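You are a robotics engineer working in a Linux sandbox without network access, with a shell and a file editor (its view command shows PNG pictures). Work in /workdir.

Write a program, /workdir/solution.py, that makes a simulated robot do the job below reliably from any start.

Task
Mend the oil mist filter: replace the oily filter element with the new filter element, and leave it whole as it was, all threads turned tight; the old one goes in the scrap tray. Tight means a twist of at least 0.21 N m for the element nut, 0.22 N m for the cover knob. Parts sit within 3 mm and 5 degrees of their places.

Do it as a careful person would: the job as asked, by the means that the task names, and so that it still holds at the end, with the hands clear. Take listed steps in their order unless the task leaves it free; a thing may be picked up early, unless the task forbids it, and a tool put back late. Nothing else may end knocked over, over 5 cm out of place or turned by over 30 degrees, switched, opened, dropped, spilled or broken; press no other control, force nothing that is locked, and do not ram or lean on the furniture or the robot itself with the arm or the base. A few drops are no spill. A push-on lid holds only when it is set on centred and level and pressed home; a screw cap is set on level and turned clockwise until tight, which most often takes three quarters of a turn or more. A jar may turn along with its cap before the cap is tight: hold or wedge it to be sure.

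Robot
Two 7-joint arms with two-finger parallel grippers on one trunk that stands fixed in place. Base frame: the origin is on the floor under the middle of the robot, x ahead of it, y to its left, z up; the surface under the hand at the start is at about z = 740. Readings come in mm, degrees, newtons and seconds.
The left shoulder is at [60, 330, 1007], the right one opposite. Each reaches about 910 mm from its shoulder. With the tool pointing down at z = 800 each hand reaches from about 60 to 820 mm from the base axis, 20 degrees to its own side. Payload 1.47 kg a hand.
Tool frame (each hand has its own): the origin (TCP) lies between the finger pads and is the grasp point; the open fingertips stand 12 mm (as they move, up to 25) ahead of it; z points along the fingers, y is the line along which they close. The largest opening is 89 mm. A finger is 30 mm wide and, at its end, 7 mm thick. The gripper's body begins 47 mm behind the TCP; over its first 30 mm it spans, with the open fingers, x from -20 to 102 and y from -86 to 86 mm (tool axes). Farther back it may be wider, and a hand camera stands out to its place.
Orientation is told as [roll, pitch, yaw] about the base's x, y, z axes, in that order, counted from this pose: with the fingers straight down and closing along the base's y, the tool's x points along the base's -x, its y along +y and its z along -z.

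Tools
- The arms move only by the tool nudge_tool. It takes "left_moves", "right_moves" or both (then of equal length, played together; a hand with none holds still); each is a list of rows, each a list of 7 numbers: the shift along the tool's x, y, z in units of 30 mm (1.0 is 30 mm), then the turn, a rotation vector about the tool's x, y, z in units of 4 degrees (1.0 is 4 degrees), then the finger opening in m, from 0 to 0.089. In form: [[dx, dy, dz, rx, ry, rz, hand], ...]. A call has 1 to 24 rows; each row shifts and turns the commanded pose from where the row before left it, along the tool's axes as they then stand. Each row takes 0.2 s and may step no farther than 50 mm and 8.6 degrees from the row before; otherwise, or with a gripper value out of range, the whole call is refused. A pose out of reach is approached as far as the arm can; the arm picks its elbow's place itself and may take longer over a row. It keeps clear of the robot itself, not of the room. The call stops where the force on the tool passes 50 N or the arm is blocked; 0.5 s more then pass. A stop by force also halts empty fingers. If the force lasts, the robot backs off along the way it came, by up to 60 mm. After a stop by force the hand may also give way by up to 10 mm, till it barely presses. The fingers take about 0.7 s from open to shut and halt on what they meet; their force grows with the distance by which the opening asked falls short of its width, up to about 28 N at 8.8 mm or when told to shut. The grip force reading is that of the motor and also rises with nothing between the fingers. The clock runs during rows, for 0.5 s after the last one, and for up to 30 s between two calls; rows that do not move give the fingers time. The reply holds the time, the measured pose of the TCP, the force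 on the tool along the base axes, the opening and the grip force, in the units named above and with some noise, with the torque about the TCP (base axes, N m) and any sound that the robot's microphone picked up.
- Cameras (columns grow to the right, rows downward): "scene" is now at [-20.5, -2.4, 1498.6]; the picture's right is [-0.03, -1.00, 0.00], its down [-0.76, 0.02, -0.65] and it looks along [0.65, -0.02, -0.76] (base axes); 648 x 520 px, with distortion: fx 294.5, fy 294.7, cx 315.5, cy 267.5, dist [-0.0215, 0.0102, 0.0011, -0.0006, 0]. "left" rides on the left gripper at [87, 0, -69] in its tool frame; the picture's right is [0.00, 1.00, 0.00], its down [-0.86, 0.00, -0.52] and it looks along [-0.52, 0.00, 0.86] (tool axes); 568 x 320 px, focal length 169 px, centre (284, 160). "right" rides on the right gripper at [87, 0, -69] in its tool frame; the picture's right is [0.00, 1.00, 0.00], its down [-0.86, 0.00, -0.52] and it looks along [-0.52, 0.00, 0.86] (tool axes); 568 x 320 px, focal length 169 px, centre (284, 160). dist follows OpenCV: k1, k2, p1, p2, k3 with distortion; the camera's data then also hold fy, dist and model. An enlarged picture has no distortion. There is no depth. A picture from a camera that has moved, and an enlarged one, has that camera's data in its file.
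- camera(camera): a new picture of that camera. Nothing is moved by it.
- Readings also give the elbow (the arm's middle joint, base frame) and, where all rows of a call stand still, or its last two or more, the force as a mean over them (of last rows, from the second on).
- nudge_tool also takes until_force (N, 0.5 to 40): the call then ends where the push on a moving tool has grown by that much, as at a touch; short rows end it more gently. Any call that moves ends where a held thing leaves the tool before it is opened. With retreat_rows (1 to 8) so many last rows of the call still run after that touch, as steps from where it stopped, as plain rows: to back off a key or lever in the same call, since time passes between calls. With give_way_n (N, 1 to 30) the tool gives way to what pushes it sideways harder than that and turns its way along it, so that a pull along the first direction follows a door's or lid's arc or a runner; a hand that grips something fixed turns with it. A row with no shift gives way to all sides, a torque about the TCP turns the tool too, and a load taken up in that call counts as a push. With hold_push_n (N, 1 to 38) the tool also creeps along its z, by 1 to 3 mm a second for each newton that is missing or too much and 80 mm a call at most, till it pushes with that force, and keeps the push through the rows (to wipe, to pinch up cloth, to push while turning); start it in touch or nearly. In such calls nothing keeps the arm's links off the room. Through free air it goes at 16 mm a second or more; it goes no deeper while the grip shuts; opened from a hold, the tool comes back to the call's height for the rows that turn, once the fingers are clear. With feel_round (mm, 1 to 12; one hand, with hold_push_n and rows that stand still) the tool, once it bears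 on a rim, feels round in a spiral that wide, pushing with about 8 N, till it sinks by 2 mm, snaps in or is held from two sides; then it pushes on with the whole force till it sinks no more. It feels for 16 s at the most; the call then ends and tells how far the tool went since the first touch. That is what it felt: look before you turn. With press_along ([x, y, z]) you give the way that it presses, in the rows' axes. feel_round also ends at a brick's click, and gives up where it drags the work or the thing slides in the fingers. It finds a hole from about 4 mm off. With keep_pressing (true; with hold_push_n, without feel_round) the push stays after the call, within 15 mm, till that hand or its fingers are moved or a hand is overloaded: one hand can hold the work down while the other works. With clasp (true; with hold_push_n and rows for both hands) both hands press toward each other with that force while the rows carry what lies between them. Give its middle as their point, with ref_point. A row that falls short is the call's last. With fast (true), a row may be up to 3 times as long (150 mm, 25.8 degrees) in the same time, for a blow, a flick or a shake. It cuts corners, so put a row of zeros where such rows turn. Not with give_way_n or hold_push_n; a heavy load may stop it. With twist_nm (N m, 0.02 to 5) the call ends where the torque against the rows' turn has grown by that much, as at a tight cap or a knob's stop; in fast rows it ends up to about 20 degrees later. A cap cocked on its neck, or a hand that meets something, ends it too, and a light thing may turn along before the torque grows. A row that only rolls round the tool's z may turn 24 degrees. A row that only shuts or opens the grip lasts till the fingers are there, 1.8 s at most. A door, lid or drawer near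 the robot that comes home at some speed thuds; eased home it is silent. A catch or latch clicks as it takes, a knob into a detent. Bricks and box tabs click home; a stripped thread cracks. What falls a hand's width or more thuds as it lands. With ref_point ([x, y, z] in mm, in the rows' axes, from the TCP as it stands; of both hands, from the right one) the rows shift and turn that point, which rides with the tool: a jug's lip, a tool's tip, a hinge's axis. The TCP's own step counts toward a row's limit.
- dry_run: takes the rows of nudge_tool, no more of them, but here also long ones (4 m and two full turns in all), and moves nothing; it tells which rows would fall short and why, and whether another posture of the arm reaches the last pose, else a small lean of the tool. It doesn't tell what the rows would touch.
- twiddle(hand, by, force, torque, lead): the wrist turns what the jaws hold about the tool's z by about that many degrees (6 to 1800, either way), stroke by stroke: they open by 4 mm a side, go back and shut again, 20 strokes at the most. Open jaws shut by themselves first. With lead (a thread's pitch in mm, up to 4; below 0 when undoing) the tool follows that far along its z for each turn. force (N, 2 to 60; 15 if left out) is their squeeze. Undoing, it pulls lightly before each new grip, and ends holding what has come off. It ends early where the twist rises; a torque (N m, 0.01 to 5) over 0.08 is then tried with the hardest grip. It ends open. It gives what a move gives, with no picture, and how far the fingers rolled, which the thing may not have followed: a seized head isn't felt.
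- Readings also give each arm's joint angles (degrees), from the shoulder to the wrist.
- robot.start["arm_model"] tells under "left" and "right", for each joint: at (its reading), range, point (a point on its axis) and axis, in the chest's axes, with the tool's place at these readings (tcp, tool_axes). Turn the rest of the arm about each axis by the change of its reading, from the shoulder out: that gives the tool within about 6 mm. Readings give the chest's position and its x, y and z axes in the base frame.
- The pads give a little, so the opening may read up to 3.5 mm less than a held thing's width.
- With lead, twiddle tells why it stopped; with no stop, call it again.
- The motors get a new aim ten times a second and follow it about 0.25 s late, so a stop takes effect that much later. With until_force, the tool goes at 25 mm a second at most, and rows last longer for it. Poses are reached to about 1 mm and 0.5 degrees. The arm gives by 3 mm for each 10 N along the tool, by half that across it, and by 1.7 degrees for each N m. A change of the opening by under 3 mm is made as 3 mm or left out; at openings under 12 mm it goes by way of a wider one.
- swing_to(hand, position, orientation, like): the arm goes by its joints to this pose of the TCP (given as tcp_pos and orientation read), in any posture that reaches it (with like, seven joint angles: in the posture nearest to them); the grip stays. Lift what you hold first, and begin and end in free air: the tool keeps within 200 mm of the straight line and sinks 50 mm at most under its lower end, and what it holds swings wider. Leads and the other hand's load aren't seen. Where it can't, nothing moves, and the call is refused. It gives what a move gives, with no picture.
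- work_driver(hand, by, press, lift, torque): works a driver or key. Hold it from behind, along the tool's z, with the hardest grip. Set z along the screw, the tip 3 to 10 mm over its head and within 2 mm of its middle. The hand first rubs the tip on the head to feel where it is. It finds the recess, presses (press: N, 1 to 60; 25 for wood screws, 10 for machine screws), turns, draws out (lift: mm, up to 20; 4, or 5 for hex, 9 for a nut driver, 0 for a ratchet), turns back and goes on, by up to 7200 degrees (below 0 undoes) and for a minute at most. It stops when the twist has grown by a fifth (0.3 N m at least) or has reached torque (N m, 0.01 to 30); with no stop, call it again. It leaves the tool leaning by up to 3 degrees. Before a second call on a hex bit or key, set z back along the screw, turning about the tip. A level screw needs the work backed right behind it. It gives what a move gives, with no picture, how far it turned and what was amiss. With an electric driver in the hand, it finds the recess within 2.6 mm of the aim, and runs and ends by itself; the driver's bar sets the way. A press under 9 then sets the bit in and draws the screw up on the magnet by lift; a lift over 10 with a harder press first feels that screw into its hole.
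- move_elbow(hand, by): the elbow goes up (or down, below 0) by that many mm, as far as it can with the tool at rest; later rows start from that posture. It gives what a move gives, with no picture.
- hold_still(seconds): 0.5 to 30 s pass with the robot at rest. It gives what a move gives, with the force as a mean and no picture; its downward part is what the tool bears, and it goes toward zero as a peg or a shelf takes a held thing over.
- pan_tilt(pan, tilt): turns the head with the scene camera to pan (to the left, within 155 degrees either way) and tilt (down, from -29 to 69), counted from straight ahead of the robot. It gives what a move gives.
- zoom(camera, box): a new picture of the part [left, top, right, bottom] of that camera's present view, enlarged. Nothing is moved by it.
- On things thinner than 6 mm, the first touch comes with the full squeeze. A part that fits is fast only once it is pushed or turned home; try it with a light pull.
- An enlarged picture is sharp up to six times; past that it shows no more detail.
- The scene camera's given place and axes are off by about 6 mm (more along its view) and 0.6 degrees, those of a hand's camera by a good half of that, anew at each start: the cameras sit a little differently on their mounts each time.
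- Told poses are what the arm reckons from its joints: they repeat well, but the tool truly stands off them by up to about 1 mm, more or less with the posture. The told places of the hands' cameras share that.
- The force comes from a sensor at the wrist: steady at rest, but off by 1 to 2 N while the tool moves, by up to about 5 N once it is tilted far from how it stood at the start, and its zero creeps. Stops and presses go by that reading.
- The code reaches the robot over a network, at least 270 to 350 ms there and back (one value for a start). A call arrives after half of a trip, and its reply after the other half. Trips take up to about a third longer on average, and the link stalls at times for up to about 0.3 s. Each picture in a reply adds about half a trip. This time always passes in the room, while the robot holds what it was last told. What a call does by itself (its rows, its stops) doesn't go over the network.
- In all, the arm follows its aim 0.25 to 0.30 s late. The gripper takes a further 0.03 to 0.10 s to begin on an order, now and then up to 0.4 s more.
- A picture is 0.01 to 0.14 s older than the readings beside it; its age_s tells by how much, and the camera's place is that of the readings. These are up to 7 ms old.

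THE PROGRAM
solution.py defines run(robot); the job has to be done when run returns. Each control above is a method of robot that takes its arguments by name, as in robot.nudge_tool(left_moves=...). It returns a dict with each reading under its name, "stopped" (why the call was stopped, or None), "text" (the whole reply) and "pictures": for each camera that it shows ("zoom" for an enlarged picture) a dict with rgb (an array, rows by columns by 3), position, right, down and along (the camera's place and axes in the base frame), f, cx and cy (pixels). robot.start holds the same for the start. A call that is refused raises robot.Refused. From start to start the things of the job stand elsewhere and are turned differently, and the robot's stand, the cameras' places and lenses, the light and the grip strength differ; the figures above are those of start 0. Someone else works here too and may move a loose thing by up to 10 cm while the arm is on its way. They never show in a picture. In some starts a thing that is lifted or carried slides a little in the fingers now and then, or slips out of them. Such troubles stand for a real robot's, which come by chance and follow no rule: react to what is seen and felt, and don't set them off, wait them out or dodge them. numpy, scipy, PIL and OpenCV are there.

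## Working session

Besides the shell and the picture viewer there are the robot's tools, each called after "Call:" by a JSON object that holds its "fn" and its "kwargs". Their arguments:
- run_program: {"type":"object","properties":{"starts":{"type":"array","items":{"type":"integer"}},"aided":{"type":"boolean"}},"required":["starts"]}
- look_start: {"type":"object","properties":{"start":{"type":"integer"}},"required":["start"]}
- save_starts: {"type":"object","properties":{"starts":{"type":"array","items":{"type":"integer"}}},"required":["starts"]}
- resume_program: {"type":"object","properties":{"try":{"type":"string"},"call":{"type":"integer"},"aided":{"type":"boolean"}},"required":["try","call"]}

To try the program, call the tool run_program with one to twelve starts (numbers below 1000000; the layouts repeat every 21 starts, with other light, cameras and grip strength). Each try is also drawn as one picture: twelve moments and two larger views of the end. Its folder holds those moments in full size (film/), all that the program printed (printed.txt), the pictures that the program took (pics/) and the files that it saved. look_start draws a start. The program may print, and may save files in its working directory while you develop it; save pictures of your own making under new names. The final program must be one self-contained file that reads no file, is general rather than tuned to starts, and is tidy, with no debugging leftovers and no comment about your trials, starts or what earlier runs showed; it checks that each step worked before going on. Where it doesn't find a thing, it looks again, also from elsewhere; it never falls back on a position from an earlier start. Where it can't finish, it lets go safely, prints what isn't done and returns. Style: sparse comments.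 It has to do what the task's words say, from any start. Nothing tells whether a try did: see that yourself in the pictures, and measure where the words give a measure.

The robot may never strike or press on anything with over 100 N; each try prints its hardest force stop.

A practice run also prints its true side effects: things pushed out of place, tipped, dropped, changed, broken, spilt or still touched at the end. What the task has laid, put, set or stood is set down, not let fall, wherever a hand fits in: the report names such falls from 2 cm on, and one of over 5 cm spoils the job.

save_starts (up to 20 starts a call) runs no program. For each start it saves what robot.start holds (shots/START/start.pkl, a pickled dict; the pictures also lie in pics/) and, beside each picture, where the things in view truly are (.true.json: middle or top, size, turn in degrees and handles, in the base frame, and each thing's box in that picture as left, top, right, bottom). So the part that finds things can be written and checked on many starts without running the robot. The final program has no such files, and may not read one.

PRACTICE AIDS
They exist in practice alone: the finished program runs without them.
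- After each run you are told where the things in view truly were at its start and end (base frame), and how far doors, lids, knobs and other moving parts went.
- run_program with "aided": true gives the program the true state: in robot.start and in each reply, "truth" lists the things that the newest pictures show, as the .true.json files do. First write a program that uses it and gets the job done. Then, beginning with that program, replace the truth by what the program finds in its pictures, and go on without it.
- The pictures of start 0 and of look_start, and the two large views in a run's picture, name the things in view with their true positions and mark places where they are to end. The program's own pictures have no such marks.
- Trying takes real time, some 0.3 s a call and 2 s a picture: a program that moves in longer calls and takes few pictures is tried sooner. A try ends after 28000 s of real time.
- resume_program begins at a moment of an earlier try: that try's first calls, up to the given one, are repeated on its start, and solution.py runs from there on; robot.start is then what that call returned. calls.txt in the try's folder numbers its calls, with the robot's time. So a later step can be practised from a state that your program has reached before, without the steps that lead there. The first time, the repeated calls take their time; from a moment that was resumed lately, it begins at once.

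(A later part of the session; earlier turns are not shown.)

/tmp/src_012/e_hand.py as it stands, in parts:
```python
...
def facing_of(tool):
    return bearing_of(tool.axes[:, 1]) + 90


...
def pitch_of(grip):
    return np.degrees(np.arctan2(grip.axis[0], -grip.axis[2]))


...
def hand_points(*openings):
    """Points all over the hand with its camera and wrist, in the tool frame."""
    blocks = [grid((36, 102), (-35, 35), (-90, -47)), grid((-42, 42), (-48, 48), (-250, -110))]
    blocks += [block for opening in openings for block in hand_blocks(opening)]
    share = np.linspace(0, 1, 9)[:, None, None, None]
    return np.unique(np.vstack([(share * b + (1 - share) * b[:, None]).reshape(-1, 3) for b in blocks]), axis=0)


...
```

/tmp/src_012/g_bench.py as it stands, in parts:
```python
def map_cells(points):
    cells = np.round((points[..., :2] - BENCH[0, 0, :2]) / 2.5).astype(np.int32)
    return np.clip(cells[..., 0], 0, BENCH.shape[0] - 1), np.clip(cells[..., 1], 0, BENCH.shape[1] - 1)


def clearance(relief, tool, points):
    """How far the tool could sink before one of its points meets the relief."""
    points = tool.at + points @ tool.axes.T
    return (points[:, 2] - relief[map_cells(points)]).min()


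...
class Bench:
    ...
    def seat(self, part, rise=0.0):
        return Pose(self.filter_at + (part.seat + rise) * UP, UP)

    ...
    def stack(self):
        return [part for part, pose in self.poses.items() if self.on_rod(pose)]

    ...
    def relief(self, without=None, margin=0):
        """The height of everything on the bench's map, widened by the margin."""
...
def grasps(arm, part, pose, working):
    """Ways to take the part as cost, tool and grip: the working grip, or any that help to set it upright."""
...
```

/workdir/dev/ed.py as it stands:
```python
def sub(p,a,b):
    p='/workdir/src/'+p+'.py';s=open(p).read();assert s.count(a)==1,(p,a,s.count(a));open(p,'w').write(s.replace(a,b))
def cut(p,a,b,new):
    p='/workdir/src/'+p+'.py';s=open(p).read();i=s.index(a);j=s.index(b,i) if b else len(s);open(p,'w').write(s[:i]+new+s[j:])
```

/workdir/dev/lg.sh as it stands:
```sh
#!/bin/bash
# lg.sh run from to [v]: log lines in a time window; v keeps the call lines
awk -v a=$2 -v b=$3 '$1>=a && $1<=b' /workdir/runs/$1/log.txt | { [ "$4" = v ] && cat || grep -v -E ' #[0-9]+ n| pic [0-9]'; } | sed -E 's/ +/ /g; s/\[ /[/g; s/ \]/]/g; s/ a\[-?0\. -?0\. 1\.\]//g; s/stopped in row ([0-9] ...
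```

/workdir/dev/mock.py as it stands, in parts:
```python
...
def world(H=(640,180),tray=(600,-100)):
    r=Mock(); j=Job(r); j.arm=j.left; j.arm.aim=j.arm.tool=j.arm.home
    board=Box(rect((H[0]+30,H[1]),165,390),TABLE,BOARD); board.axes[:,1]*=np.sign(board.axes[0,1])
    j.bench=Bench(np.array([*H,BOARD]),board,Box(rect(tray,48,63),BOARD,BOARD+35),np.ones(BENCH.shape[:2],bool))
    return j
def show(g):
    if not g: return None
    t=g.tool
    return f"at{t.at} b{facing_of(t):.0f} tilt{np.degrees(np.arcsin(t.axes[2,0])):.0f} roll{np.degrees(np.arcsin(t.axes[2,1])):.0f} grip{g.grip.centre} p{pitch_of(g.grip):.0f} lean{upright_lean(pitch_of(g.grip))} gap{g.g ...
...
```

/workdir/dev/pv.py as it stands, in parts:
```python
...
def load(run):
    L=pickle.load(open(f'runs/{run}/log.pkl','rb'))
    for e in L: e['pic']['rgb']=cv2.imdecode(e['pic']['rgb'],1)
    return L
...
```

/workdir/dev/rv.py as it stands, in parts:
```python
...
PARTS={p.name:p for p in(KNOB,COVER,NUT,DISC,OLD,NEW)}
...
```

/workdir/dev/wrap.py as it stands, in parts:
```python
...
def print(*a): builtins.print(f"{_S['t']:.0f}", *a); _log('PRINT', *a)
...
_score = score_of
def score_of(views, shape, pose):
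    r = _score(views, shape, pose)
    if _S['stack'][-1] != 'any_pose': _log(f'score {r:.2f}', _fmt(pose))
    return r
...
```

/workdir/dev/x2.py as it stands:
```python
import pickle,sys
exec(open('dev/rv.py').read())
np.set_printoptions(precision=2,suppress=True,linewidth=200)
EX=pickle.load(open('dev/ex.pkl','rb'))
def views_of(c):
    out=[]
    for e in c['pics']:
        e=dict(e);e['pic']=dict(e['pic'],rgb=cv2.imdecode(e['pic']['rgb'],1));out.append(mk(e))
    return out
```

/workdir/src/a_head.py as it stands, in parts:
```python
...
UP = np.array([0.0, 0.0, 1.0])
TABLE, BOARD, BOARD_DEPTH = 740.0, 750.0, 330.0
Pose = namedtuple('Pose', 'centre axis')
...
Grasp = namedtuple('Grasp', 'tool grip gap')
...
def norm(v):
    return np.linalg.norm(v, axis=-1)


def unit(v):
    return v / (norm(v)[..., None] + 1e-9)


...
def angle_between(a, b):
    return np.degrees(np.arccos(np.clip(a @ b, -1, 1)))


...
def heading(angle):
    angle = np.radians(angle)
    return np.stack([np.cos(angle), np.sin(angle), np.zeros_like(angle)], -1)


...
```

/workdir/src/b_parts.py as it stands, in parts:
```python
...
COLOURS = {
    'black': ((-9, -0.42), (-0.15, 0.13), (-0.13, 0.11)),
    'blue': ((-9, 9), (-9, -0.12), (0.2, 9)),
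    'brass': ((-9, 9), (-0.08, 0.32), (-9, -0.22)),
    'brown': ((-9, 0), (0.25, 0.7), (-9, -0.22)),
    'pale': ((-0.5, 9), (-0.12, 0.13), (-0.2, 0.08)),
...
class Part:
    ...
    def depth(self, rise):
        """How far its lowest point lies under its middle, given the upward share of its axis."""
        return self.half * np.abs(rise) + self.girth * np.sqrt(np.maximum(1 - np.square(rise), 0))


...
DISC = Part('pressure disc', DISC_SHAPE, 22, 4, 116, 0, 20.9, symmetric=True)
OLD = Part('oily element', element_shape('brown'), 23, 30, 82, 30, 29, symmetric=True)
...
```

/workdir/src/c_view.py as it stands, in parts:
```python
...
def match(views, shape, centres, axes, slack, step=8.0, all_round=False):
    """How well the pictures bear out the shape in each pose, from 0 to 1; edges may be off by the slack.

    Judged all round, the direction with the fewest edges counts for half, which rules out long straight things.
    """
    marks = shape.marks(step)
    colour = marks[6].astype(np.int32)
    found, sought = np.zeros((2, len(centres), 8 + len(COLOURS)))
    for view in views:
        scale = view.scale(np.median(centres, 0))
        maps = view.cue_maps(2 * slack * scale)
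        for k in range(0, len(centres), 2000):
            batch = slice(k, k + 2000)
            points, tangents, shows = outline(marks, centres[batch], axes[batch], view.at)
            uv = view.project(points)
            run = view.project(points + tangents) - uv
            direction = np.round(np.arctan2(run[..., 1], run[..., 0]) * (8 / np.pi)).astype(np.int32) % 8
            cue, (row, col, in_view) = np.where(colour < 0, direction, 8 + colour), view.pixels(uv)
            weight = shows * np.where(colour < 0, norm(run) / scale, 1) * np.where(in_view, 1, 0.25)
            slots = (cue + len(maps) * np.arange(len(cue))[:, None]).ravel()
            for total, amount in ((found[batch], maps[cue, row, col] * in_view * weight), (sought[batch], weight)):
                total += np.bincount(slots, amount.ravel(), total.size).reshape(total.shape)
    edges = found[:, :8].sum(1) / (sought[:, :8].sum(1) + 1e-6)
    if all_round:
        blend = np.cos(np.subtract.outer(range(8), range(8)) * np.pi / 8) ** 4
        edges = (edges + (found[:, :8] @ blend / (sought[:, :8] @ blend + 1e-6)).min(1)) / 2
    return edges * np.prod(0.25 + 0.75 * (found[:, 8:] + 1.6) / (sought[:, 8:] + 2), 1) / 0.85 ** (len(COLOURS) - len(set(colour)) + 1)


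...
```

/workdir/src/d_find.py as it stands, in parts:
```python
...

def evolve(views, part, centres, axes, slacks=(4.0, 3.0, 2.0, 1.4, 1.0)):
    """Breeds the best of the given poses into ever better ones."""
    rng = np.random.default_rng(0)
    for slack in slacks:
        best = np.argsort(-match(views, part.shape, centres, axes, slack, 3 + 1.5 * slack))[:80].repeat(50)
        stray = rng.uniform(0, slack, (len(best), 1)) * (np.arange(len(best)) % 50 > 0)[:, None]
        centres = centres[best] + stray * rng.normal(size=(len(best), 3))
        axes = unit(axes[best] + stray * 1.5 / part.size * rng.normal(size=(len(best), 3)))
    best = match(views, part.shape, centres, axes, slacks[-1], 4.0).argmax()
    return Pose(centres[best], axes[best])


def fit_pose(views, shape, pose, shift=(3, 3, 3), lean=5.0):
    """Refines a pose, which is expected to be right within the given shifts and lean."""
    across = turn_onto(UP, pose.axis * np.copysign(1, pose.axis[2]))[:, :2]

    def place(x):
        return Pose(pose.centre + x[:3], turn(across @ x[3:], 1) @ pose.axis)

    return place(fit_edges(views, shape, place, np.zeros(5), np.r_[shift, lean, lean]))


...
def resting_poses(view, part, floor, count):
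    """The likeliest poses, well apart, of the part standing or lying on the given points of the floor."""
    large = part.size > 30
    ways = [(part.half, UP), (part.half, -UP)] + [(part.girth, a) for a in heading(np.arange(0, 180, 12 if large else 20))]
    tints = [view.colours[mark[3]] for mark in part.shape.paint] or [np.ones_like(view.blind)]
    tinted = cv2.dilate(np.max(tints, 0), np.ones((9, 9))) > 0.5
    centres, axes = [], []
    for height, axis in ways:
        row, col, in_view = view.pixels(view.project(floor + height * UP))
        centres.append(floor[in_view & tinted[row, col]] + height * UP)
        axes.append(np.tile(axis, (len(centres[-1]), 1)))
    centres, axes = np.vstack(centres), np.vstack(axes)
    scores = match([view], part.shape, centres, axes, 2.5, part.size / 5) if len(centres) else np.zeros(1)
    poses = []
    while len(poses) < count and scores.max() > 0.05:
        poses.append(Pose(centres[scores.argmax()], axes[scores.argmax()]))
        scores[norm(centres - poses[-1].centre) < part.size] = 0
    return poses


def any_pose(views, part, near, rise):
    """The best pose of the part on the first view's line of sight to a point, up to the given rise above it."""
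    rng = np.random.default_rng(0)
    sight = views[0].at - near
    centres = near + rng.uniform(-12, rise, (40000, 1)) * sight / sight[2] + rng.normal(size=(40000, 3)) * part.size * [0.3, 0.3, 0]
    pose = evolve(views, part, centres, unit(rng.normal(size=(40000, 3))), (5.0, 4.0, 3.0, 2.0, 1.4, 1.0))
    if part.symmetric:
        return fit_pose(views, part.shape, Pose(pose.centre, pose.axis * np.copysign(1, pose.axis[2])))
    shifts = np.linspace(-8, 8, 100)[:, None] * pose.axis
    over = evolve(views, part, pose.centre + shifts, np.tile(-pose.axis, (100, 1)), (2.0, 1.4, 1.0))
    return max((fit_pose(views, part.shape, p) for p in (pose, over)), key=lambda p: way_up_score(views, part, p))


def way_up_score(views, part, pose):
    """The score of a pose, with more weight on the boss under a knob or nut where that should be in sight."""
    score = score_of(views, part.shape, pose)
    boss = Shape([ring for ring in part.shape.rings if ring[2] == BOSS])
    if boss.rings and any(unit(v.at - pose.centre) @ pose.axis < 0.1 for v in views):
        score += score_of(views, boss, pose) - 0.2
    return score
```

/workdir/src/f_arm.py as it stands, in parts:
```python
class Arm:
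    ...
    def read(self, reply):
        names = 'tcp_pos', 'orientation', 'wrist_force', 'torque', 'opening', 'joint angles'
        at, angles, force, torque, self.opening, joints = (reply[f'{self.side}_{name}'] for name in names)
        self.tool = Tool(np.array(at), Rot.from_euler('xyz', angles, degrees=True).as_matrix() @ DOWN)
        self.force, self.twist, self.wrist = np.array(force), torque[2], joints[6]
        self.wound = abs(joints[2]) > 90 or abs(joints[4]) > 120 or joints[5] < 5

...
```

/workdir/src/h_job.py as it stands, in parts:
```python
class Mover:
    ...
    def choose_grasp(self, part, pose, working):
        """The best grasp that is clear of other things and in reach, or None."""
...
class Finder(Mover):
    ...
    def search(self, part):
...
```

```bash
cd /workdir && python3 - <<'E'
exec(open('dev/ed.py').read())
sub('c_view',"""    return edges * np.prod(0.25 + 0.75 * (found[:, 8:] + 1.6) / (sought[:, 8:] + 2), 1) / 0.85 ** (len(COLOURS) - len(set(colour)) + 1)
""","""    paint = 8 + np.unique(colour[colour >= 0])
    return edges * np.prod(0.25 + 0.75 * (found[:, paint] + 1.6) / (sought[:, paint] + 2), 1)
""")
E
cat > dev/m4.py <<'E'
from mock import *
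for H,c,a in (((590,180),(522.1,215.2,759.9),(-0.3,0,0.954)),((690,130),(616.1,191.5,758),(-0.259,0,0.966))):
    j=world(H,(640,-150)); b=j.bench; b.poses={OLD:b.seat(OLD)}
    pose=Pose(np.array(c),unit(np.array(a))); b.poses[DISC]=pose
    opts=grasps(j.arm,DISC,pose,False); relief=b.relief(without=DISC); pts=hand_points(DISC.gap-8,44)
    cl=np.array([clearance(relief,t,pts) for _,t,_ in opts])
    print(len(opts),show(j.choose_grasp(DISC,pose,False)))
    for k in np.argsort(-cl)[:8]:
        _,t,g=opts[k]; P=t.at+pts@t.axes.T; w=(P[:,2]-relief[map_cells(P)]).argmin()
        print(round(cl[k],1),show(Grasp(t,g,0)),P[w],pts[w])
E
cd dev && python3 m4.py; dev/lg.sh 2>/dev/null; cd ..; W=200 dev/lg.sh 014_start0 490 520; W=200 dev/lg.sh 014_start4 665 692
```

```text
358 None
-24.4 at[524.5 212.7 783.3] b-14 tilt17 roll-4 grip[-9.6  0.  21.6] p-180 lean(180, np.float64(0.0)) gap0 [594.1 177.9 882.6] [102.    8.8 -73.9]
-24.4 at[524.5 212.7 783.3] b-14 tilt17 roll-4 grip[-9.6  0.  21.6] p0 lean(0, np.float64(0.0)) gap0 [594.1 177.9 882.6] [102.    8.8 -73.9]
-29.2 at[516.4 215.4 781.3] b14 tilt2 roll4 grip[ 4.8  0.  21.6] p165 lean(90, np.float64(66.0)) gap0 [581.4 200.  832.8] [ 60.8  35.  -47. ]
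-30.8 at[516.4 215.3 779.7] b14 tilt2 roll4 grip[ 4.8  0.  20. ] p165 lean(90, np.float64(66.0)) gap0 [581.5 199.9 831.2] [ 60.8  35.  -47. ]
-32.4 at[516.5 215.2 778.1] b14 tilt2 roll4 grip[ 4.8  0.  18.4] p165 lean(90, np.float64(66.0)) gap0 [581.5 199.8 829.6] [ 60.8  35.  -47. ]
-34.1 at[530.3 211.4 781.7] b-14 tilt2 roll-4 grip[-9.6  0.  21.6] p165 lean(90, np.float64(66.0)) gap0 [578.  159.2 827.9] [ 60.8  35.  -47. ]
-34.2 at[528.7 211.8 781.7] b-14 tilt2 roll-4 grip[-8.   0.  21.6] p165 lean(90, np.float64(66.0)) gap0 [576.5 159.6 827.8] [ 60.8  35.  -47. ]
-35.1 at[523.  213.1 782.8] b-14 tilt17 roll-4 grip[-8.   0.  21.6] p-180 lean(180, np.float64(0.0)) gap0 [595.9 178.3 871.9] [102.    8.8 -63.1]
267 at[609.  191.5 778.4] b-0 tilt15 roll-0 grip[ 1.6  0.  21.6] p0 lean(0, np.float64(0.0)) gap60
5.7 at[614.5 191.5 779.6] b-0 tilt0 roll-0 grip[ 1.6  0.  21.6] p165 lean(90, np.float64(66.0)) gap0 [599.  221.5 755.7] [-15.5 -30.   23.9]
5.7 at[612.9 191.5 779.6] b-0 tilt0 roll-0 grip[ 3.2  0.  21.6] p165 lean(90, np.float64(66.0)) gap0 [597.4 221.5 755.7] [-15.5 -30.   23.9]
5.7 at[611.3 191.5 779.6] b-0 tilt0 roll-0 grip[ 4.8  0.  21.6] p165 lean(90, np.float64(66.0)) gap0 [595.8 221.5 755.7] [-15.5 -30.   23.9]
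4.1 at[614.5 191.5 778. ] b-0 tilt0 roll-0 grip[ 1.6  0.  20. ] p165 lean(90, np.float64(66.0)) gap0 [599.  221.5 754.1] [-15.5 -30.   23.9]
4.1 at[612.9 191.5 778. ] b-0 tilt0 roll-0 grip[ 3.2  0.  20. ] p165 lean(90, np.float64(66.0)) gap0 [597.4 221.5 754.1] [-15.5 -30.   23.9]
4.1 at[611.3 191.5 778. ] b-0 tilt0 roll-0 grip[ 4.8  0.  20. ] p165 lean(90, np.float64(66.0)) gap0 [595.8 221.5 754.1] [-15.5 -30.   23.9]
2.5 at[614.5 191.5 776.4] b-0 tilt0 roll-0 grip[ 1.6  0.  18.4] p165 lean(90, np.float64(66.0)) gap0 [599.  221.5 752.5] [-15.5 -30.   23.9]
2.5 at[612.9 191.5 776.4] b-0 tilt0 roll-0 grip[ 3.2  0.  18.4] p165 lean(90, np.float64(66.0)) gap0 [597.4 221.5 752.5] [-15.5 -30.   23.9]
 493.2 > examine pressure disc [522. 214. 754.]
 493.2 = any_pose (.) pressure disc [522. 214. 754.] 150 -> P[519.5 216. 750.5] a[0.28 -0.11 0.95] TRUE [522.0, 215.0, 760.0] yaw-85.0 tilt18 @493.2
 493.2 score 0.64 P[519.5 216. 750.5] a[0.28 -0.11 0.95]
 499.0 = any_pose (. . .) pressure disc [522. 214. 754.] 150 -> P[522.1 215.2 759.9] a[-0.3 -0. 0.95] TRUE [522.0, 215.0, 760.0] yaw-85.0 tilt18 @499.0
 499.0 score 0.67 P[522.1 215.2 759.9] a[-0.3 -0. 0.95]
 499.0 < examine -> P[522.1 215.2 759.9] a[-0.3 -0. 0.95] TRUE [522.0, 215.0, 760.0] yaw-85.0 tilt18 @499.0
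 499.0 < search -> P[522.1 215.2 759.9] a[-0.3 -0. 0.95] TRUE [522.0, 215.0, 760.0] yaw-85.0 tilt18 @499.0
 499.0 < find -> P[522.1 215.2 759.9] a[-0.3 -0. 0.95] TRUE [522.0, 215.0, 760.0] yaw-85.0 tilt18 @499.0
 499.0 > stand_up pressure disc P[522.1 215.2 759.9] a[-0.3 -0. 0.95]
 499.0 = choose_grasp pressure disc P[522.1 215.2 759.9] a[-0.3 -0. 0.95] False  TRUE [522.0, 215.0, 760.0] yaw-85.0 tilt18 @499.0
 514.6 > examine pressure disc [522.11 215.22 759.88]
 514.6 = any_pose (.) pressure disc [522.11 215.22 759.88] 150 -> P[524.2 217.5 752.5] a[0.16 -0.04 0.99] TRUE [522.0, 215.0, 760.0] yaw-85.0 tilt18 @514.6
 514.6 score 0.68 P[524.2 217.5 752.5] a[0.16 -0.04 0.99]
 668.2 > examine pressure disc [614. 190. 754.]
 668.2 = any_pose (.) pressure disc [614. 190. 754.] 150 -> P[613.5 193.3 748.4] a[0.2 -0.12 0.97] TRUE [616.0, 192.0, 759.0] yaw-86.0 tilt15 @668.2
 668.2 score 0.61 P[613.5 193.3 748.4] a[0.2 -0.12 0.97]
 674.1 = any_pose (. . .) pressure disc [614. 190. 754.] 150 -> P[616.1 191.5 758.] a[-0.26 -0. 0.97] TRUE [616.0, 192.0, 759.0] yaw-86.0 tilt15 @674.1
 674.1 score 0.65 P[616.1 191.5 758.] a[-0.26 -0. 0.97]
 674.1 < examine -> P[616.1 191.5 758.] a[-0.26 -0. 0.97] TRUE [616.0, 192.0, 759.0] yaw-86.0 tilt15 @674.1
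 674.1 < search -> P[616.1 191.5 758.] a[-0.26 -0. 0.97] TRUE [616.0, 192.0, 759.0] yaw-86.0 tilt15 @674.1
 674.1 < find -> P[616.1 191.5 758.] a[-0.26 -0. 0.97] TRUE [616.0, 192.0, 759.0] yaw-86.0 tilt15 @674.1
 674.1 > stand_up pressure disc P[616.1 191.5 758.] a[-0.26 -0. 0.97]
 674.1 = choose_grasp pressure disc P[616.1 191.5 758.] a[-0.26 -0. 0.97] False  TRUE [616.0, 192.0, 759.0] yaw-86.0 tilt15 @674.1
 691.0 > examine pressure disc [616.12 191.5 757.96]
 691.0 = any_pose (.) pressure disc [616.12 191.5 757.96] 150 -> P[614. 190.9 757.] a[0.16 0.03 0.99] TRUE [616.0, 192.0, 759.0] yaw-86.0 tilt15 @691.0
 691.0 score 0.69 P[614. 190.9 757.] a[0.16 0.03 0.99]
```

```bash
cd /workdir/dev && cat >> m4.py <<'E'
    import collections
    best=collections.defaultdict(lambda:-999)
    for k,(_,t,g) in enumerate(opts):
        key=(round(facing_of(t)),round(pitch_of(g))); best[key]=max(best[key],cl[k])
    print({k:round(v) for k,v in best.items()})
E
python3 m4.py | grep '^{'; python3 -c "
import pickle;s=pickle.load(open('/workdir/shots/0/start.pkl','rb'));print([j['range'] for j in s['arm_model']['left']['joints']] if 'joints' in s['arm_model']['left'] else s['arm_model']['left'])"
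```

```text
{(0, 0): -54, (-14, 0): -24, (14, 0): -44, (-29, 0): -54, (29, 0): -44, (209, 75): -75, (194, 0): -44, (209, 0): -44, (194, 75): -110, (0, 165): -75, (0, 150): -92, (-14, 165): -34, (14, 165): -29, (0, 135): -105, (-14, 150): -78, (14, 150): -45, (-29, 165): -35, (29, 165): -47, (-14, 135): -108, (14, 135): -57, (194, -120): -87, (209, -105): -75, (209, -120): -68, (194, -105): -110, (0, -180): -54, (-14, -180): -24, (14, -180): -44, (-29, -180): -54, (29, -180): -44, (194, -180): -44, (209, -180): -44}
{(0, 0): 1, (-15, 0): -58, (15, 0): -1, (-29, 0): -58, (29, 0): -3, (195, 0): -1, (209, 0): -3, (0, 165): 6, (-15, 165): -84, (15, 165): -4, (0, 150): -9, (-15, 150): -104, (-29, 165): -43, (15, 150): -13, (29, 165): -3, (0, 135): -58, (15, 135): -26, (-15, 135): -122, (0, -180): 1, (-15, -180): -58, (15, -180): -1, (-29, -180): -58, (29, -180): -3, (195, -180): -1, (209, -180): -3}
{'at': [68.71, -35.13, -25.93, 107.27, -15.05, 104.56, -136.87], 'range': [[-175.0, 175.0], [-116.0, 118.0], [-175.0, 175.0], [-3.0, 181.0], [-175.0, 175.0], [-95.0, 178.0], [-175.0, 175.0]], 'point': [[60.0, 330.0, 0.0], [60.0, 330.0, 0.0], [-1.2, 487.1, 239.6], [34.2, 459.4, 266.8], [276.1, 260.3, 425.3], [276.1, 260.3, 425.3], [331.5, 208.3, 328.3]], 'axis': [[0.0, 0.0, -1.0], [0.9317, 0.3631, 0.0], [0.2089, -0.5361, -0.8179], [0.7081, 0.6598, -0.2516], [-0.7061, 0.662, -0.2514], [0.684, 0.7295, -0.0003], [0.0003, 0.0002, 1.0]], 'slides': [False, False, False, False, False, False, False], 'tcp': [331.5, 208.3, 178.5], 'tool_axes': [[-1.0, 0.0004, 0.0003], [0.0004, 1.0, -0.0002], [-0.0003, -0.0002, -1.0]]}
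```

```bash
cd /workdir && python3 - <<'E'
import pickle,numpy as np,cv2,glob
ims=[]
for s in (0,7,11,14):
    try: st=pickle.load(open(f'shots/{s}/start.pkl','rb'))
    except Exception as e: print(e); continue
    p=st['pictures']['scene']; A=np.array([p[k] for k in ('right','down','along')]).T
    X,Y=np.meshgrid(np.arange(1300,100,-4.),np.arange(1300,-1300,-4.),indexing='ij')
    v=(np.stack([X,Y,0*X+740],-1)-p['position'])@A
    u=(v[...,:2]/np.maximum(v[...,2:],1)*p['f']+[p['cx'],p['cy']]).astype(np.float32)
    im=cv2.remap(np.ascontiguousarray(p['rgb'][...,::-1]),u[...,0],u[...,1],cv2.INTER_LINEAR)
    for y in range(-1200,1300,200): cv2.line(im,((1300-y)//4,0),((1300-y)//4,8),(0,255,255)); cv2.putText(im,str(y),((1300-y)//4-12,20),0,0.35,(0,255,255))
    for x in range(200,1300,200): cv2.putText(im,str(x),(0,(1300-x)//4),0,0.35,(0,255,255))
    ims.append(im)
cv2.imwrite('pics/top.png',np.vstack([np.hstack(ims[:2]),np.hstack(ims[2:4])]))
E
```

```text
(no output)
```

View /workdir/pics/top.png

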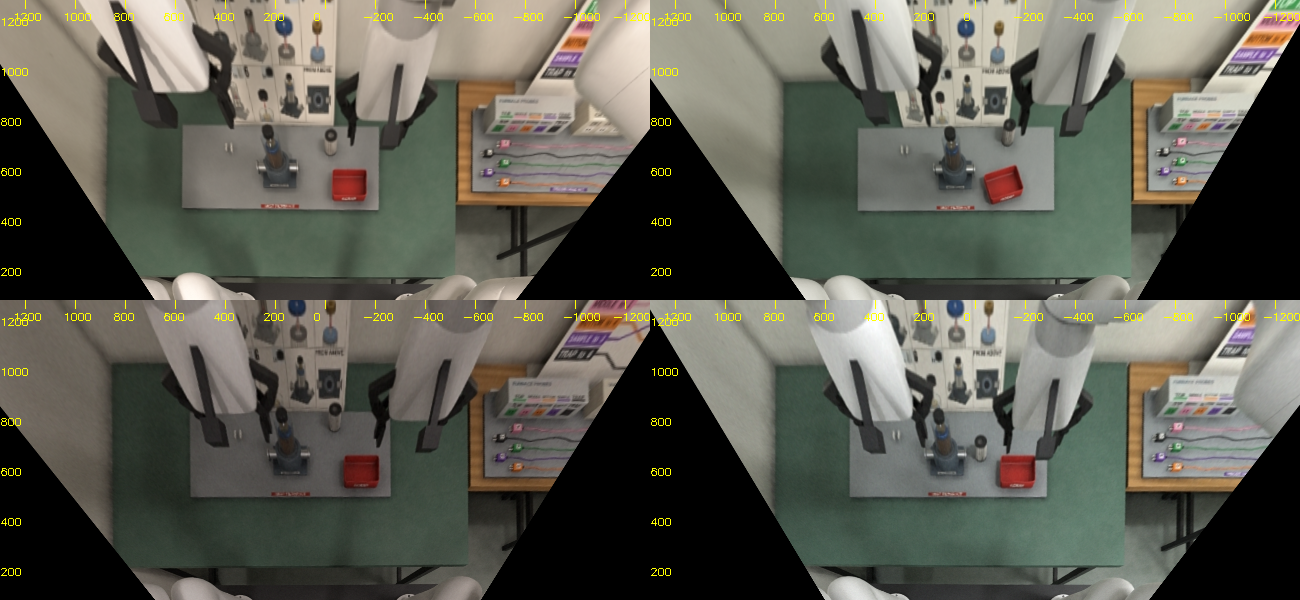

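```bash
cd /workdir && W=230 dev/lg.sh 014_start7 845 880 v | tail -32; grep -n "right" runs/014_start7/calls.txt | tail -8 | cut -c1-200
```

```text
 851.9 #406 n8 [621.7, -106.6, 883.8] [15.4, -15.0, -166.2] f [0.3 0.4 -0.2] tq 0.03 op 51.8 q [9, 58, -18, 92, 15]
 854.8 #407 n10 [622.1, -106.4, 837.5] [15.4, -15.0, -166.2] f [-0.3 0.3 0.1] tq 0.06 op 51.8 q [8, 62, -18, 86, 16]
 854.8 = feel 838.00 -> False at [622.1 -106.4 837.5] f[-0.3 0.3 0.1]
 858.5 #408 n14 [622.5, -106.4, 784.0] [15.4, -15.0, -166.2] f [-0.1 0.5 -0.1] tq 0.05 op 51.8 q [8, 64, -18, 80, 18]
 858.5 = feel 784.11 -> False at [622.5 -106.4 784.] f[-0.1 0.5 -0.1]
 858.5 = settle T[622.4 -106.5 784.1] b18 t-15 0.70  at [622.5 -106.4 784.] f[-0.1 0.5 -0.1]
 860.1 #409 n1 [622.5, -106.3, 784.1] [15.4, -15.0, -166.2] f [-0. 0.5 -0.1] tq 0.05 op 0.0 q [8, 65, -18, 80, 18]
 860.1 PRINT cover knob: the fingers did not close on it
 860.1 > let_go 
 861.6 #410 n1 [622.4, -106.4, 783.8] [15.4, -15.0, -166.3] f [-0.2 0.8 0.1] tq 0.07 op 60.5 q [8, 64, -18, 80, 18]
 864.2 #411 n8 [621.9, -105.9, 978.6] [15.3, -15.0, -166.2] f [-0.4 0.8 -0.5] tq 0.07 op 60.2 q [7, 35, -17, 110, 10]
 864.2 > find cover knob
 864.2 > unwind 
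 866.3 #412 n1 [620.3, -107.4, 998.2] [15.5, -14.6, -166.6] f [-0.1 0.1 -0.3] tq 0.04 op 60.5 q [-36, 20, 17, 118, 1]
 867.6 #413 n12 [606.1, -121.5, 1003.9] [14.9, -14.5, -166.5] f [0. 0. -0.2] tq 0.03 op 60.5 q [-40, -3, 26, 129, 3]
 870.0 #414 n0 [519.5, 132.0, 1070.3] [0.0, 35.0, 156.9] f [-0.1 -0.1 0.4] tq 0.02 op 89.0 q [11, 134, 7, 31, -5]
 871.6 #415 n3 [519.4, 132.4, 1070.1] [0.0, 35.1, 156.9] f [-0.2 -0.1 0.2] tq 0.04 op 89.0 q [11, 134, 7, 30, -5]
 871.6 pic 106
 871.6 > confirm cover knob P[602.4 -120.9 741.5] a[0.95 0.3 -0.04]
 874.8 #417 n9 [574.4, -60.3, 977.8] [2.5, 34.0, 145.8] f [1. 0.5 -0.2] tq -0.03 op 89.0 q [21, 112, -10, 20, 9] stops so far: 1, the hardest at 53 N stopped in row 9 (right hand): the force on the tool passed its limit at 53 N (t
 874.8 PRINT cover knob: the arm was stopped on its way
 874.8 > let_go 
 875.9 #418 n1 [571.3, -60.1, 975.7] [1.9, 31.3, 145.0] f [-0.2 0.4 0.] tq 0.01 op 89.0 q [21, 110, -10, 24, 8] stops so far: 1, the hardest at 53 N
 877.1 #419 n1 [571.3, -60.1, 978.0] [1.9, 31.3, 145.0] f [0.2 -0.1 0.1] tq 0.02 op 89.0 q [21, 110, -10, 25, 8] stops so far: 1, the hardest at 53 N
 877.1 PRINT Stopped: it keeps going wrong. Not done: take off the cover knob; take off the filter cover; take off the element nut; take off the pressure disc; put the oily element in the scrap tray; fit the new element; fit the p
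 877.1 > let_go 
 878.2 #420 n1 [571.3, -60.1, 977.8] [1.8, 31.2, 145.0] f [0.3 -0.1 0.2] tq 0.01 op 89.0 q [21, 110, -10, 25, 8] stops so far: 1, the hardest at 53 N
 879.3 #421 n1 [571.3, -60.1, 977.8] [1.8, 31.2, 145.0] f [0.3 -0.1 0.2] tq 0.01 op 89.0 q [21, 110, -10, 25, 8] stops so far: 1, the hardest at 53 N
```

```bash
cd /workdir && python3 - <<'E'
import re,glob
for d in sorted(glob.glob('runs/01[1-4]_*')):
    L=[l for l in open(d+'/log.txt') if re.search(r' #\d+ n',l)]
    for k,l in enumerate(L):
        q=list(map(int,re.search(r'q \[(.*?)\]',l).group(1).split(',')))
        if q[1]<12 and k+1<len(L):
            f=lambda l:re.sub(r' +',' ',re.sub(r' f \[.*? op',' op',l.strip()))[:110]
            print(d[5:],f(l),'||',f(L[k+1])[:100])
E
```

```text
Traceback (most recent call last):
  File "<stdin>", line 5, in <module>
AttributeError: 'NoneType' object has no attribute 'group'
```

```bash
cd /workdir && python3 - <<'E'
import re,glob
for d in sorted(glob.glob('runs/01[2-4]_*')):
    L=[l for l in open(d+'/log.txt') if re.search(r' #\d+ n.* q \[',l)]
    for k,l in enumerate(L):
        q=list(map(int,re.search(r'q \[(.*?)\]',l).group(1).split(',')))
        if q[1]<14 and k+1<len(L):
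            f=lambda l:re.sub(r' +',' ',re.sub(r' f \[.*? op',' op',l.strip()))[:110]
            print(d[5:],f(l),'||',f(L[k+1])[:100])
E
```

```text
014_start7 867.6 #413 n12 [606.1, -121.5, 1003.9] [14.9, -14.5, -166.5] op 60.5 q [-40, -3, 26, 129, 3] || 870.0 #414 n0 [519.5, 132.0, 1070.3] [0.0, 35.0, 156.9] op 89.0 q [11, 134, 7, 31, -5]
```

```bash
cd /workdir && python3 - <<'E'
exec(open('dev/ed.py').read())
sub('d_find','''def score_of(views, shape, pose):
    return float(match(views, shape, pose.centre[None], pose.axis[None], 0.8, 3.0)[0])''','''def score_of(views, shape, pose, all_round=False):
    return float(match(views, shape, pose.centre[None], pose.axis[None], 0.8, 3.0, all_round)[0])''')
sub('d_find','slack, 3 + 1.5 * slack))[:80]','slack, 3 + 1.5 * slack, True))[:80]')
sub('d_find','slacks[-1], 4.0).argmax()','slacks[-1], 4.0, True).argmax()')
sub('d_find','2.5, part.size / 5) if len','2.5, part.size / 5, True) if len')
cut('d_find','def any_pose(','    pose = evolve(views, part, centres, unit','''def any_pose(views, part, near, low, high):
    """The best pose of the part between two heights on the first view's line of sight to a point."""
    rng = np.random.default_rng(0)
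    sight = views[0].at - near
    centres = near + (rng.uniform(low, high, (40000, 1)) - near[2]) * sight / sight[2]
    centres += rng.normal(size=(40000, 3)) * part.size * [0.3, 0.3, 0]
''')
sub('d_find','    score = score_of(views, part.shape, pose)\n    boss','    score = score_of(views, part.shape, pose, True)\n    boss')
E
sed -i 's/def score_of(views, shape, pose):/def score_of(views, shape, pose, *a):/; s/r = _score(views, shape, pose)/r = _score(views, shape, pose, *a)/' dev/wrap.py
cat > dev/x5.py <<'E'
exec(open('/workdir/dev/x2.py').read())
import time
for k,c in enumerate(EX):
    if k%2!=int(sys.argv[1]):continue
    V=views_of(c)[:3];part=PARTS[c['part']];t=time.time()
    near=c['near'];lo,hi=(TABLE,BOARD+215) if norm((near-c['H'])[:2])<110 else (near[2]-12,near[2]+25)
    p1=any_pose(V[:1],part,near,lo,hi)
    p=any_pose(V,part,near,lo,hi)
    tr=c['true'];e=p.centre-tr['centre'];ti=angle_between(p.axis,UP);dt=min(abs(ti-tr['tilt']),abs(180-ti-tr['tilt']) if part.symmetric else 999)
    s=score_of(V,part.shape,p,True);s1=score_of(V[:1],part.shape,p1)
    if not c['real'] or norm(e)>3.5 or dt>6 or s<0.42 or s1<0.35: print(k,c['part'][-6:],c['real'],'err',e.round(1),'tilt',round(ti),tr['tilt'],'s1',round(s1,2),round(score_of(V[:1],part.shape,p1,True),2),'s',round(s,2),round(time.time()-t),flush=True)
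E
export OMP_NUM_THREADS=1; (python3 dev/x5.py 0 > /tmp/a0 & python3 dev/x5.py 1 > /tmp/a1; wait); sort -n /tmp/a0 /tmp/a1
```

```text
9 nt nut True err [-0.7  0.1 -1.4] tilt 177 180 s1 0.31 0.3 s 0.45 4
10 nt nut False err [  29.5 -318.6  128.4] tilt 129 180 s1 0.2 0.2 s 0.05 5
18 e disc True err [ 3.1  2.3 -2.1] tilt 17 18 s1 0.68 0.68 s 0.67 3
19 lement True err [-0.7  1.  -0.3] tilt 89 90 s1 0.39 0.37 s 0.4 7
21 nt nut True err [-0.4  0.8 -0.4] tilt 90 90 s1 0.4 0.38 s 0.41 3
25  cover True err [4.7 7.4 2.4] tilt 10 0 s1 0.47 0.45 s 0.27 9
26 lement True err [-2.1 -3.3  1.2] tilt 11 0 s1 0.2 0.19 s 0.27 6
31 r knob False err [ 500.  -862.2  779.2] tilt 85 180 s1 0.18 0.14 s 0.08 5
32 r knob False err [ 504.7 -934.8  746.4] tilt 88 180 s1 0.11 0.01 s 0.04 6
33 r knob False err [   7.6 -246.1 -119.9] tilt 84 0 s1 0.2 0.18 s 0.08 5
34 r knob False err [   9.5 -322.2 -149.8] tilt 86 0 s1 0.3 0.05 s 0.08 6
35  cover False err [ 0.9  0.  -2.6] tilt 93 93 s1 0.33 0.16 s 0.34 13
36  cover True err [-0.4 -1.1 -0.5] tilt 0 0 s1 0.46 0.45 s 0.39 10
37 e disc True err [ 0.2 -1.4  1.5] tilt 7 0 s1 0.59 0.59 s 0.56 5
38 nt nut True err [ 0.3 -1.  -1. ] tilt 125 126 s1 0.41 0.39 s 0.42 3
40 lement True err [-0.1 -0.3 -1.4] tilt 0 0 s1 0.48 0.48 s 0.42 7
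53  cover True err [  0.9   0.9 -12.9] tilt 80 100 s1 0.39 0.35 s 0.37 8
54  cover True err [ 0.   0.1 -1.3] tilt 99 100 s1 0.43 0.39 s 0.38 7
56 r knob True err [ -0.3  -0.1 -12.8] tilt 13 90 s1 0.49 0.48 s 0.45 4
59 r knob False err [274.1  52.3  -6.2] tilt 16 180 s1 0.31 0.29 s 0.18 4
60 r knob False err [273.6  41.2   1.1] tilt 21 180 s1 0.32 0.28 s 0.23 4
61 r knob False err [ 271.3 -893.7   -9.1] tilt 93 90 s1 0.22 0.21 s 0.11 4
62 r knob False err [ 274.4 -892.8   -4. ] tilt 96 90 s1 0.3 0.23 s 0.19 4
65 lement True err [ 0.3  0.4 -0.5] tilt 89 90 s1 0.37 0.37 s 0.4 5
```

```bash
cd /workdir && python3 - <<'E'
exec(open('dev/ed.py').read())
cut('d_find','def evolve(','def fit_pose','''def evolve(views, part, centres, axes, floor, slacks):
    """Breeds the best of the given poses into ever better ones, none of them under the floor."""
    rng = np.random.default_rng(0)
    for slack in slacks:
        centres[:, 2] = np.maximum(centres[:, 2], floor(centres) + part.depth(axes[:, 2]) - 3)
        best = np.argsort(-match(views, part.shape, centres, axes, slack, 3 + 1.5 * slack, True))[:60].repeat(40)
        stray = rng.uniform(0, slack, (len(best), 1)) * (np.arange(len(best)) % 40 > 0)[:, None]
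        centres = centres[best] + stray * rng.normal(size=(len(best), 3))
        axes = unit(axes[best] + stray * 1.5 / part.size * rng.normal(size=(len(best), 3)))
    return fit_pose(views, part.shape, Pose(centres[0], axes[0]))


''')
cut('d_find','def any_pose(','def way_up_score','''def any_pose(views, part, near, floor, top):
    """The best pose of the part on the first view's line of sight to a point, between the floor and the top height."""
    rng, count, poses = np.random.default_rng(0), 12000, []
    sight = views[0].at - near
    for low, high in ((0.97, 1), (0.5, 0.97), (0, 0.5)):
        centres = near + (rng.uniform(TABLE, top, (count, 1)) - near[2]) * sight / sight[2]
        centres += rng.normal(size=(count, 3)) * part.size * [0.3, 0.3, 0]
        rise = rng.uniform(low, high, (count, 1))
        axes = rise * UP + np.sqrt(1 - rise ** 2) * heading(rng.uniform(0, 360, count))
        poses.append(evolve(views, part, centres, axes, floor, (5.0, 4.0, 3.0, 2.0, 1.4, 1.0, 1.0)))
        if not part.symmetric:
            centre, axis = poses[-1]
            shifts = np.linspace(-8, 8, 100)[:, None] * axis
            poses.append(evolve(views, part, centre + shifts, np.tile(-axis, (100, 1)), floor, (2.0, 1.4, 1.0, 1.0)))
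    return max(poses, key=lambda pose: way_up_score(views, part, pose))


''')
E
cat > dev/x5.py <<'E'
exec(open('/workdir/dev/x2.py').read())
import time
for k,c in enumerate(EX):
    if k%2!=int(sys.argv[1]):continue
    V=views_of(c)[:3];part=PARTS[c['part']];t=time.time()
    near=c['near'];hi=BOARD+215 if norm((near-c['H'])[:2])<110 else near[2]+25
    floor=lambda p:np.where(np.abs(p[...,0]-c['H'][0]-25)<165,BOARD,TABLE)
    p1=any_pose(V[:1],part,near,floor,hi)
    p=any_pose(V,part,near,floor,hi)
    tr=c['true'];e=p.centre-tr['centre'];ti=angle_between(p.axis,UP);dt=min(abs(ti-tr['tilt']),abs(180-ti-tr['tilt']) if part.symmetric else 999)
    s=score_of(V,part.shape,p,True);s1=score_of(V[:1],part.shape,p1)
    if not c['real'] or norm(e)>3.5 or dt>6 or s<0.42 or s1<0.35 or k==56: print(k,c['part'][-6:],c['real'],'err',e.round(1),'tilt',round(ti),tr['tilt'],'s1',round(s1,2),round(score_of(V[:1],part.shape,p1,True),2),'s',round(s,2),round(time.time()-t),flush=True)
E
export OMP_NUM_THREADS=1; (python3 dev/x5.py 0 > /tmp/a0 & python3 dev/x5.py 1 > /tmp/a1; wait); sort -n /tmp/a0 /tmp/a1
```

```text
9 nt nut True err [-0.6  0.1 -1.4] tilt 177 180 s1 0.28 0.27 s 0.45 3
10 nt nut False err [  31.  -315.4  115.9] tilt 97 180 s1 0.13 0.11 s 0.06 4
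18 e disc True err [ 3.1  2.3 -2.1] tilt 17 18 s1 0.69 0.68 s 0.67 3
19 lement True err [-0.7  0.9 -0.3] tilt 91 90 s1 0.38 0.37 s 0.4 6
21 nt nut True err [-0.4  0.8 -0.5] tilt 90 90 s1 0.4 0.38 s 0.41 3
25  cover True err [3.4 7.5 1.7] tilt 9 0 s1 0.42 0.4 s 0.27 10
26 lement True err [-1.8 -3.3  1.2] tilt 11 0 s1 0.26 0.24 s 0.27 6
31 r knob False err [ 504.7 -937.1  759.1] tilt 89 180 s1 0.16 0.14 s 0.08 5
32 r knob False err [ 506.3 -938.4  756.3] tilt 95 180 s1 0.32 0.05 s 0.05 5
33 r knob False err [   8.  -245.4 -120.3] tilt 87 0 s1 0.17 0.14 s 0.08 6
34 r knob False err [ -11.7 -325.8 -145. ] tilt 8 0 s1 0.09 0.08 s 0.04 5
35  cover False err [ 2.9 -0.4 11.3] tilt 88 93 s1 0.33 0.17 s 0.23 10
36  cover True err [-0.5 -1.1 -0.4] tilt 0 0 s1 0.46 0.45 s 0.39 10
38 nt nut True err [ 0.3 -0.9 -0.4] tilt 126 126 s1 0.41 0.39 s 0.41 3
40 lement True err [-0.1 -0.3 -1.5] tilt 0 0 s1 0.49 0.48 s 0.42 6
53  cover True err [ 0.2  0.2 -1.7] tilt 97 100 s1 0.42 0.35 s 0.32 10
54  cover True err [-0.3 -0.2 -1.4] tilt 98 100 s1 0.47 0.42 s 0.38 10
56 r knob True err [ 0.1 -0.5 -1.2] tilt 90 90 s1 0.45 0.43 s 0.51 6
59 r knob False err [264.7  45.1  27.1] tilt 73 180 s1 0.3 0.27 s 0.21 5
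60 r knob False err [277.9  35.6  16.7] tilt 107 180 s1 0.26 0.24 s 0.19 6
61 r knob False err [ 273.  -890.2    7.9] tilt 91 90 s1 0.22 0.2 s 0.07 5
62 r knob False err [ 274.4 -891.2    7.2] tilt 94 90 s1 0.33 0.17 s 0.12 6
65 lement True err [ 0.3  0.4 -0.5] tilt 91 90 s1 0.37 0.37 s 0.4 6
```

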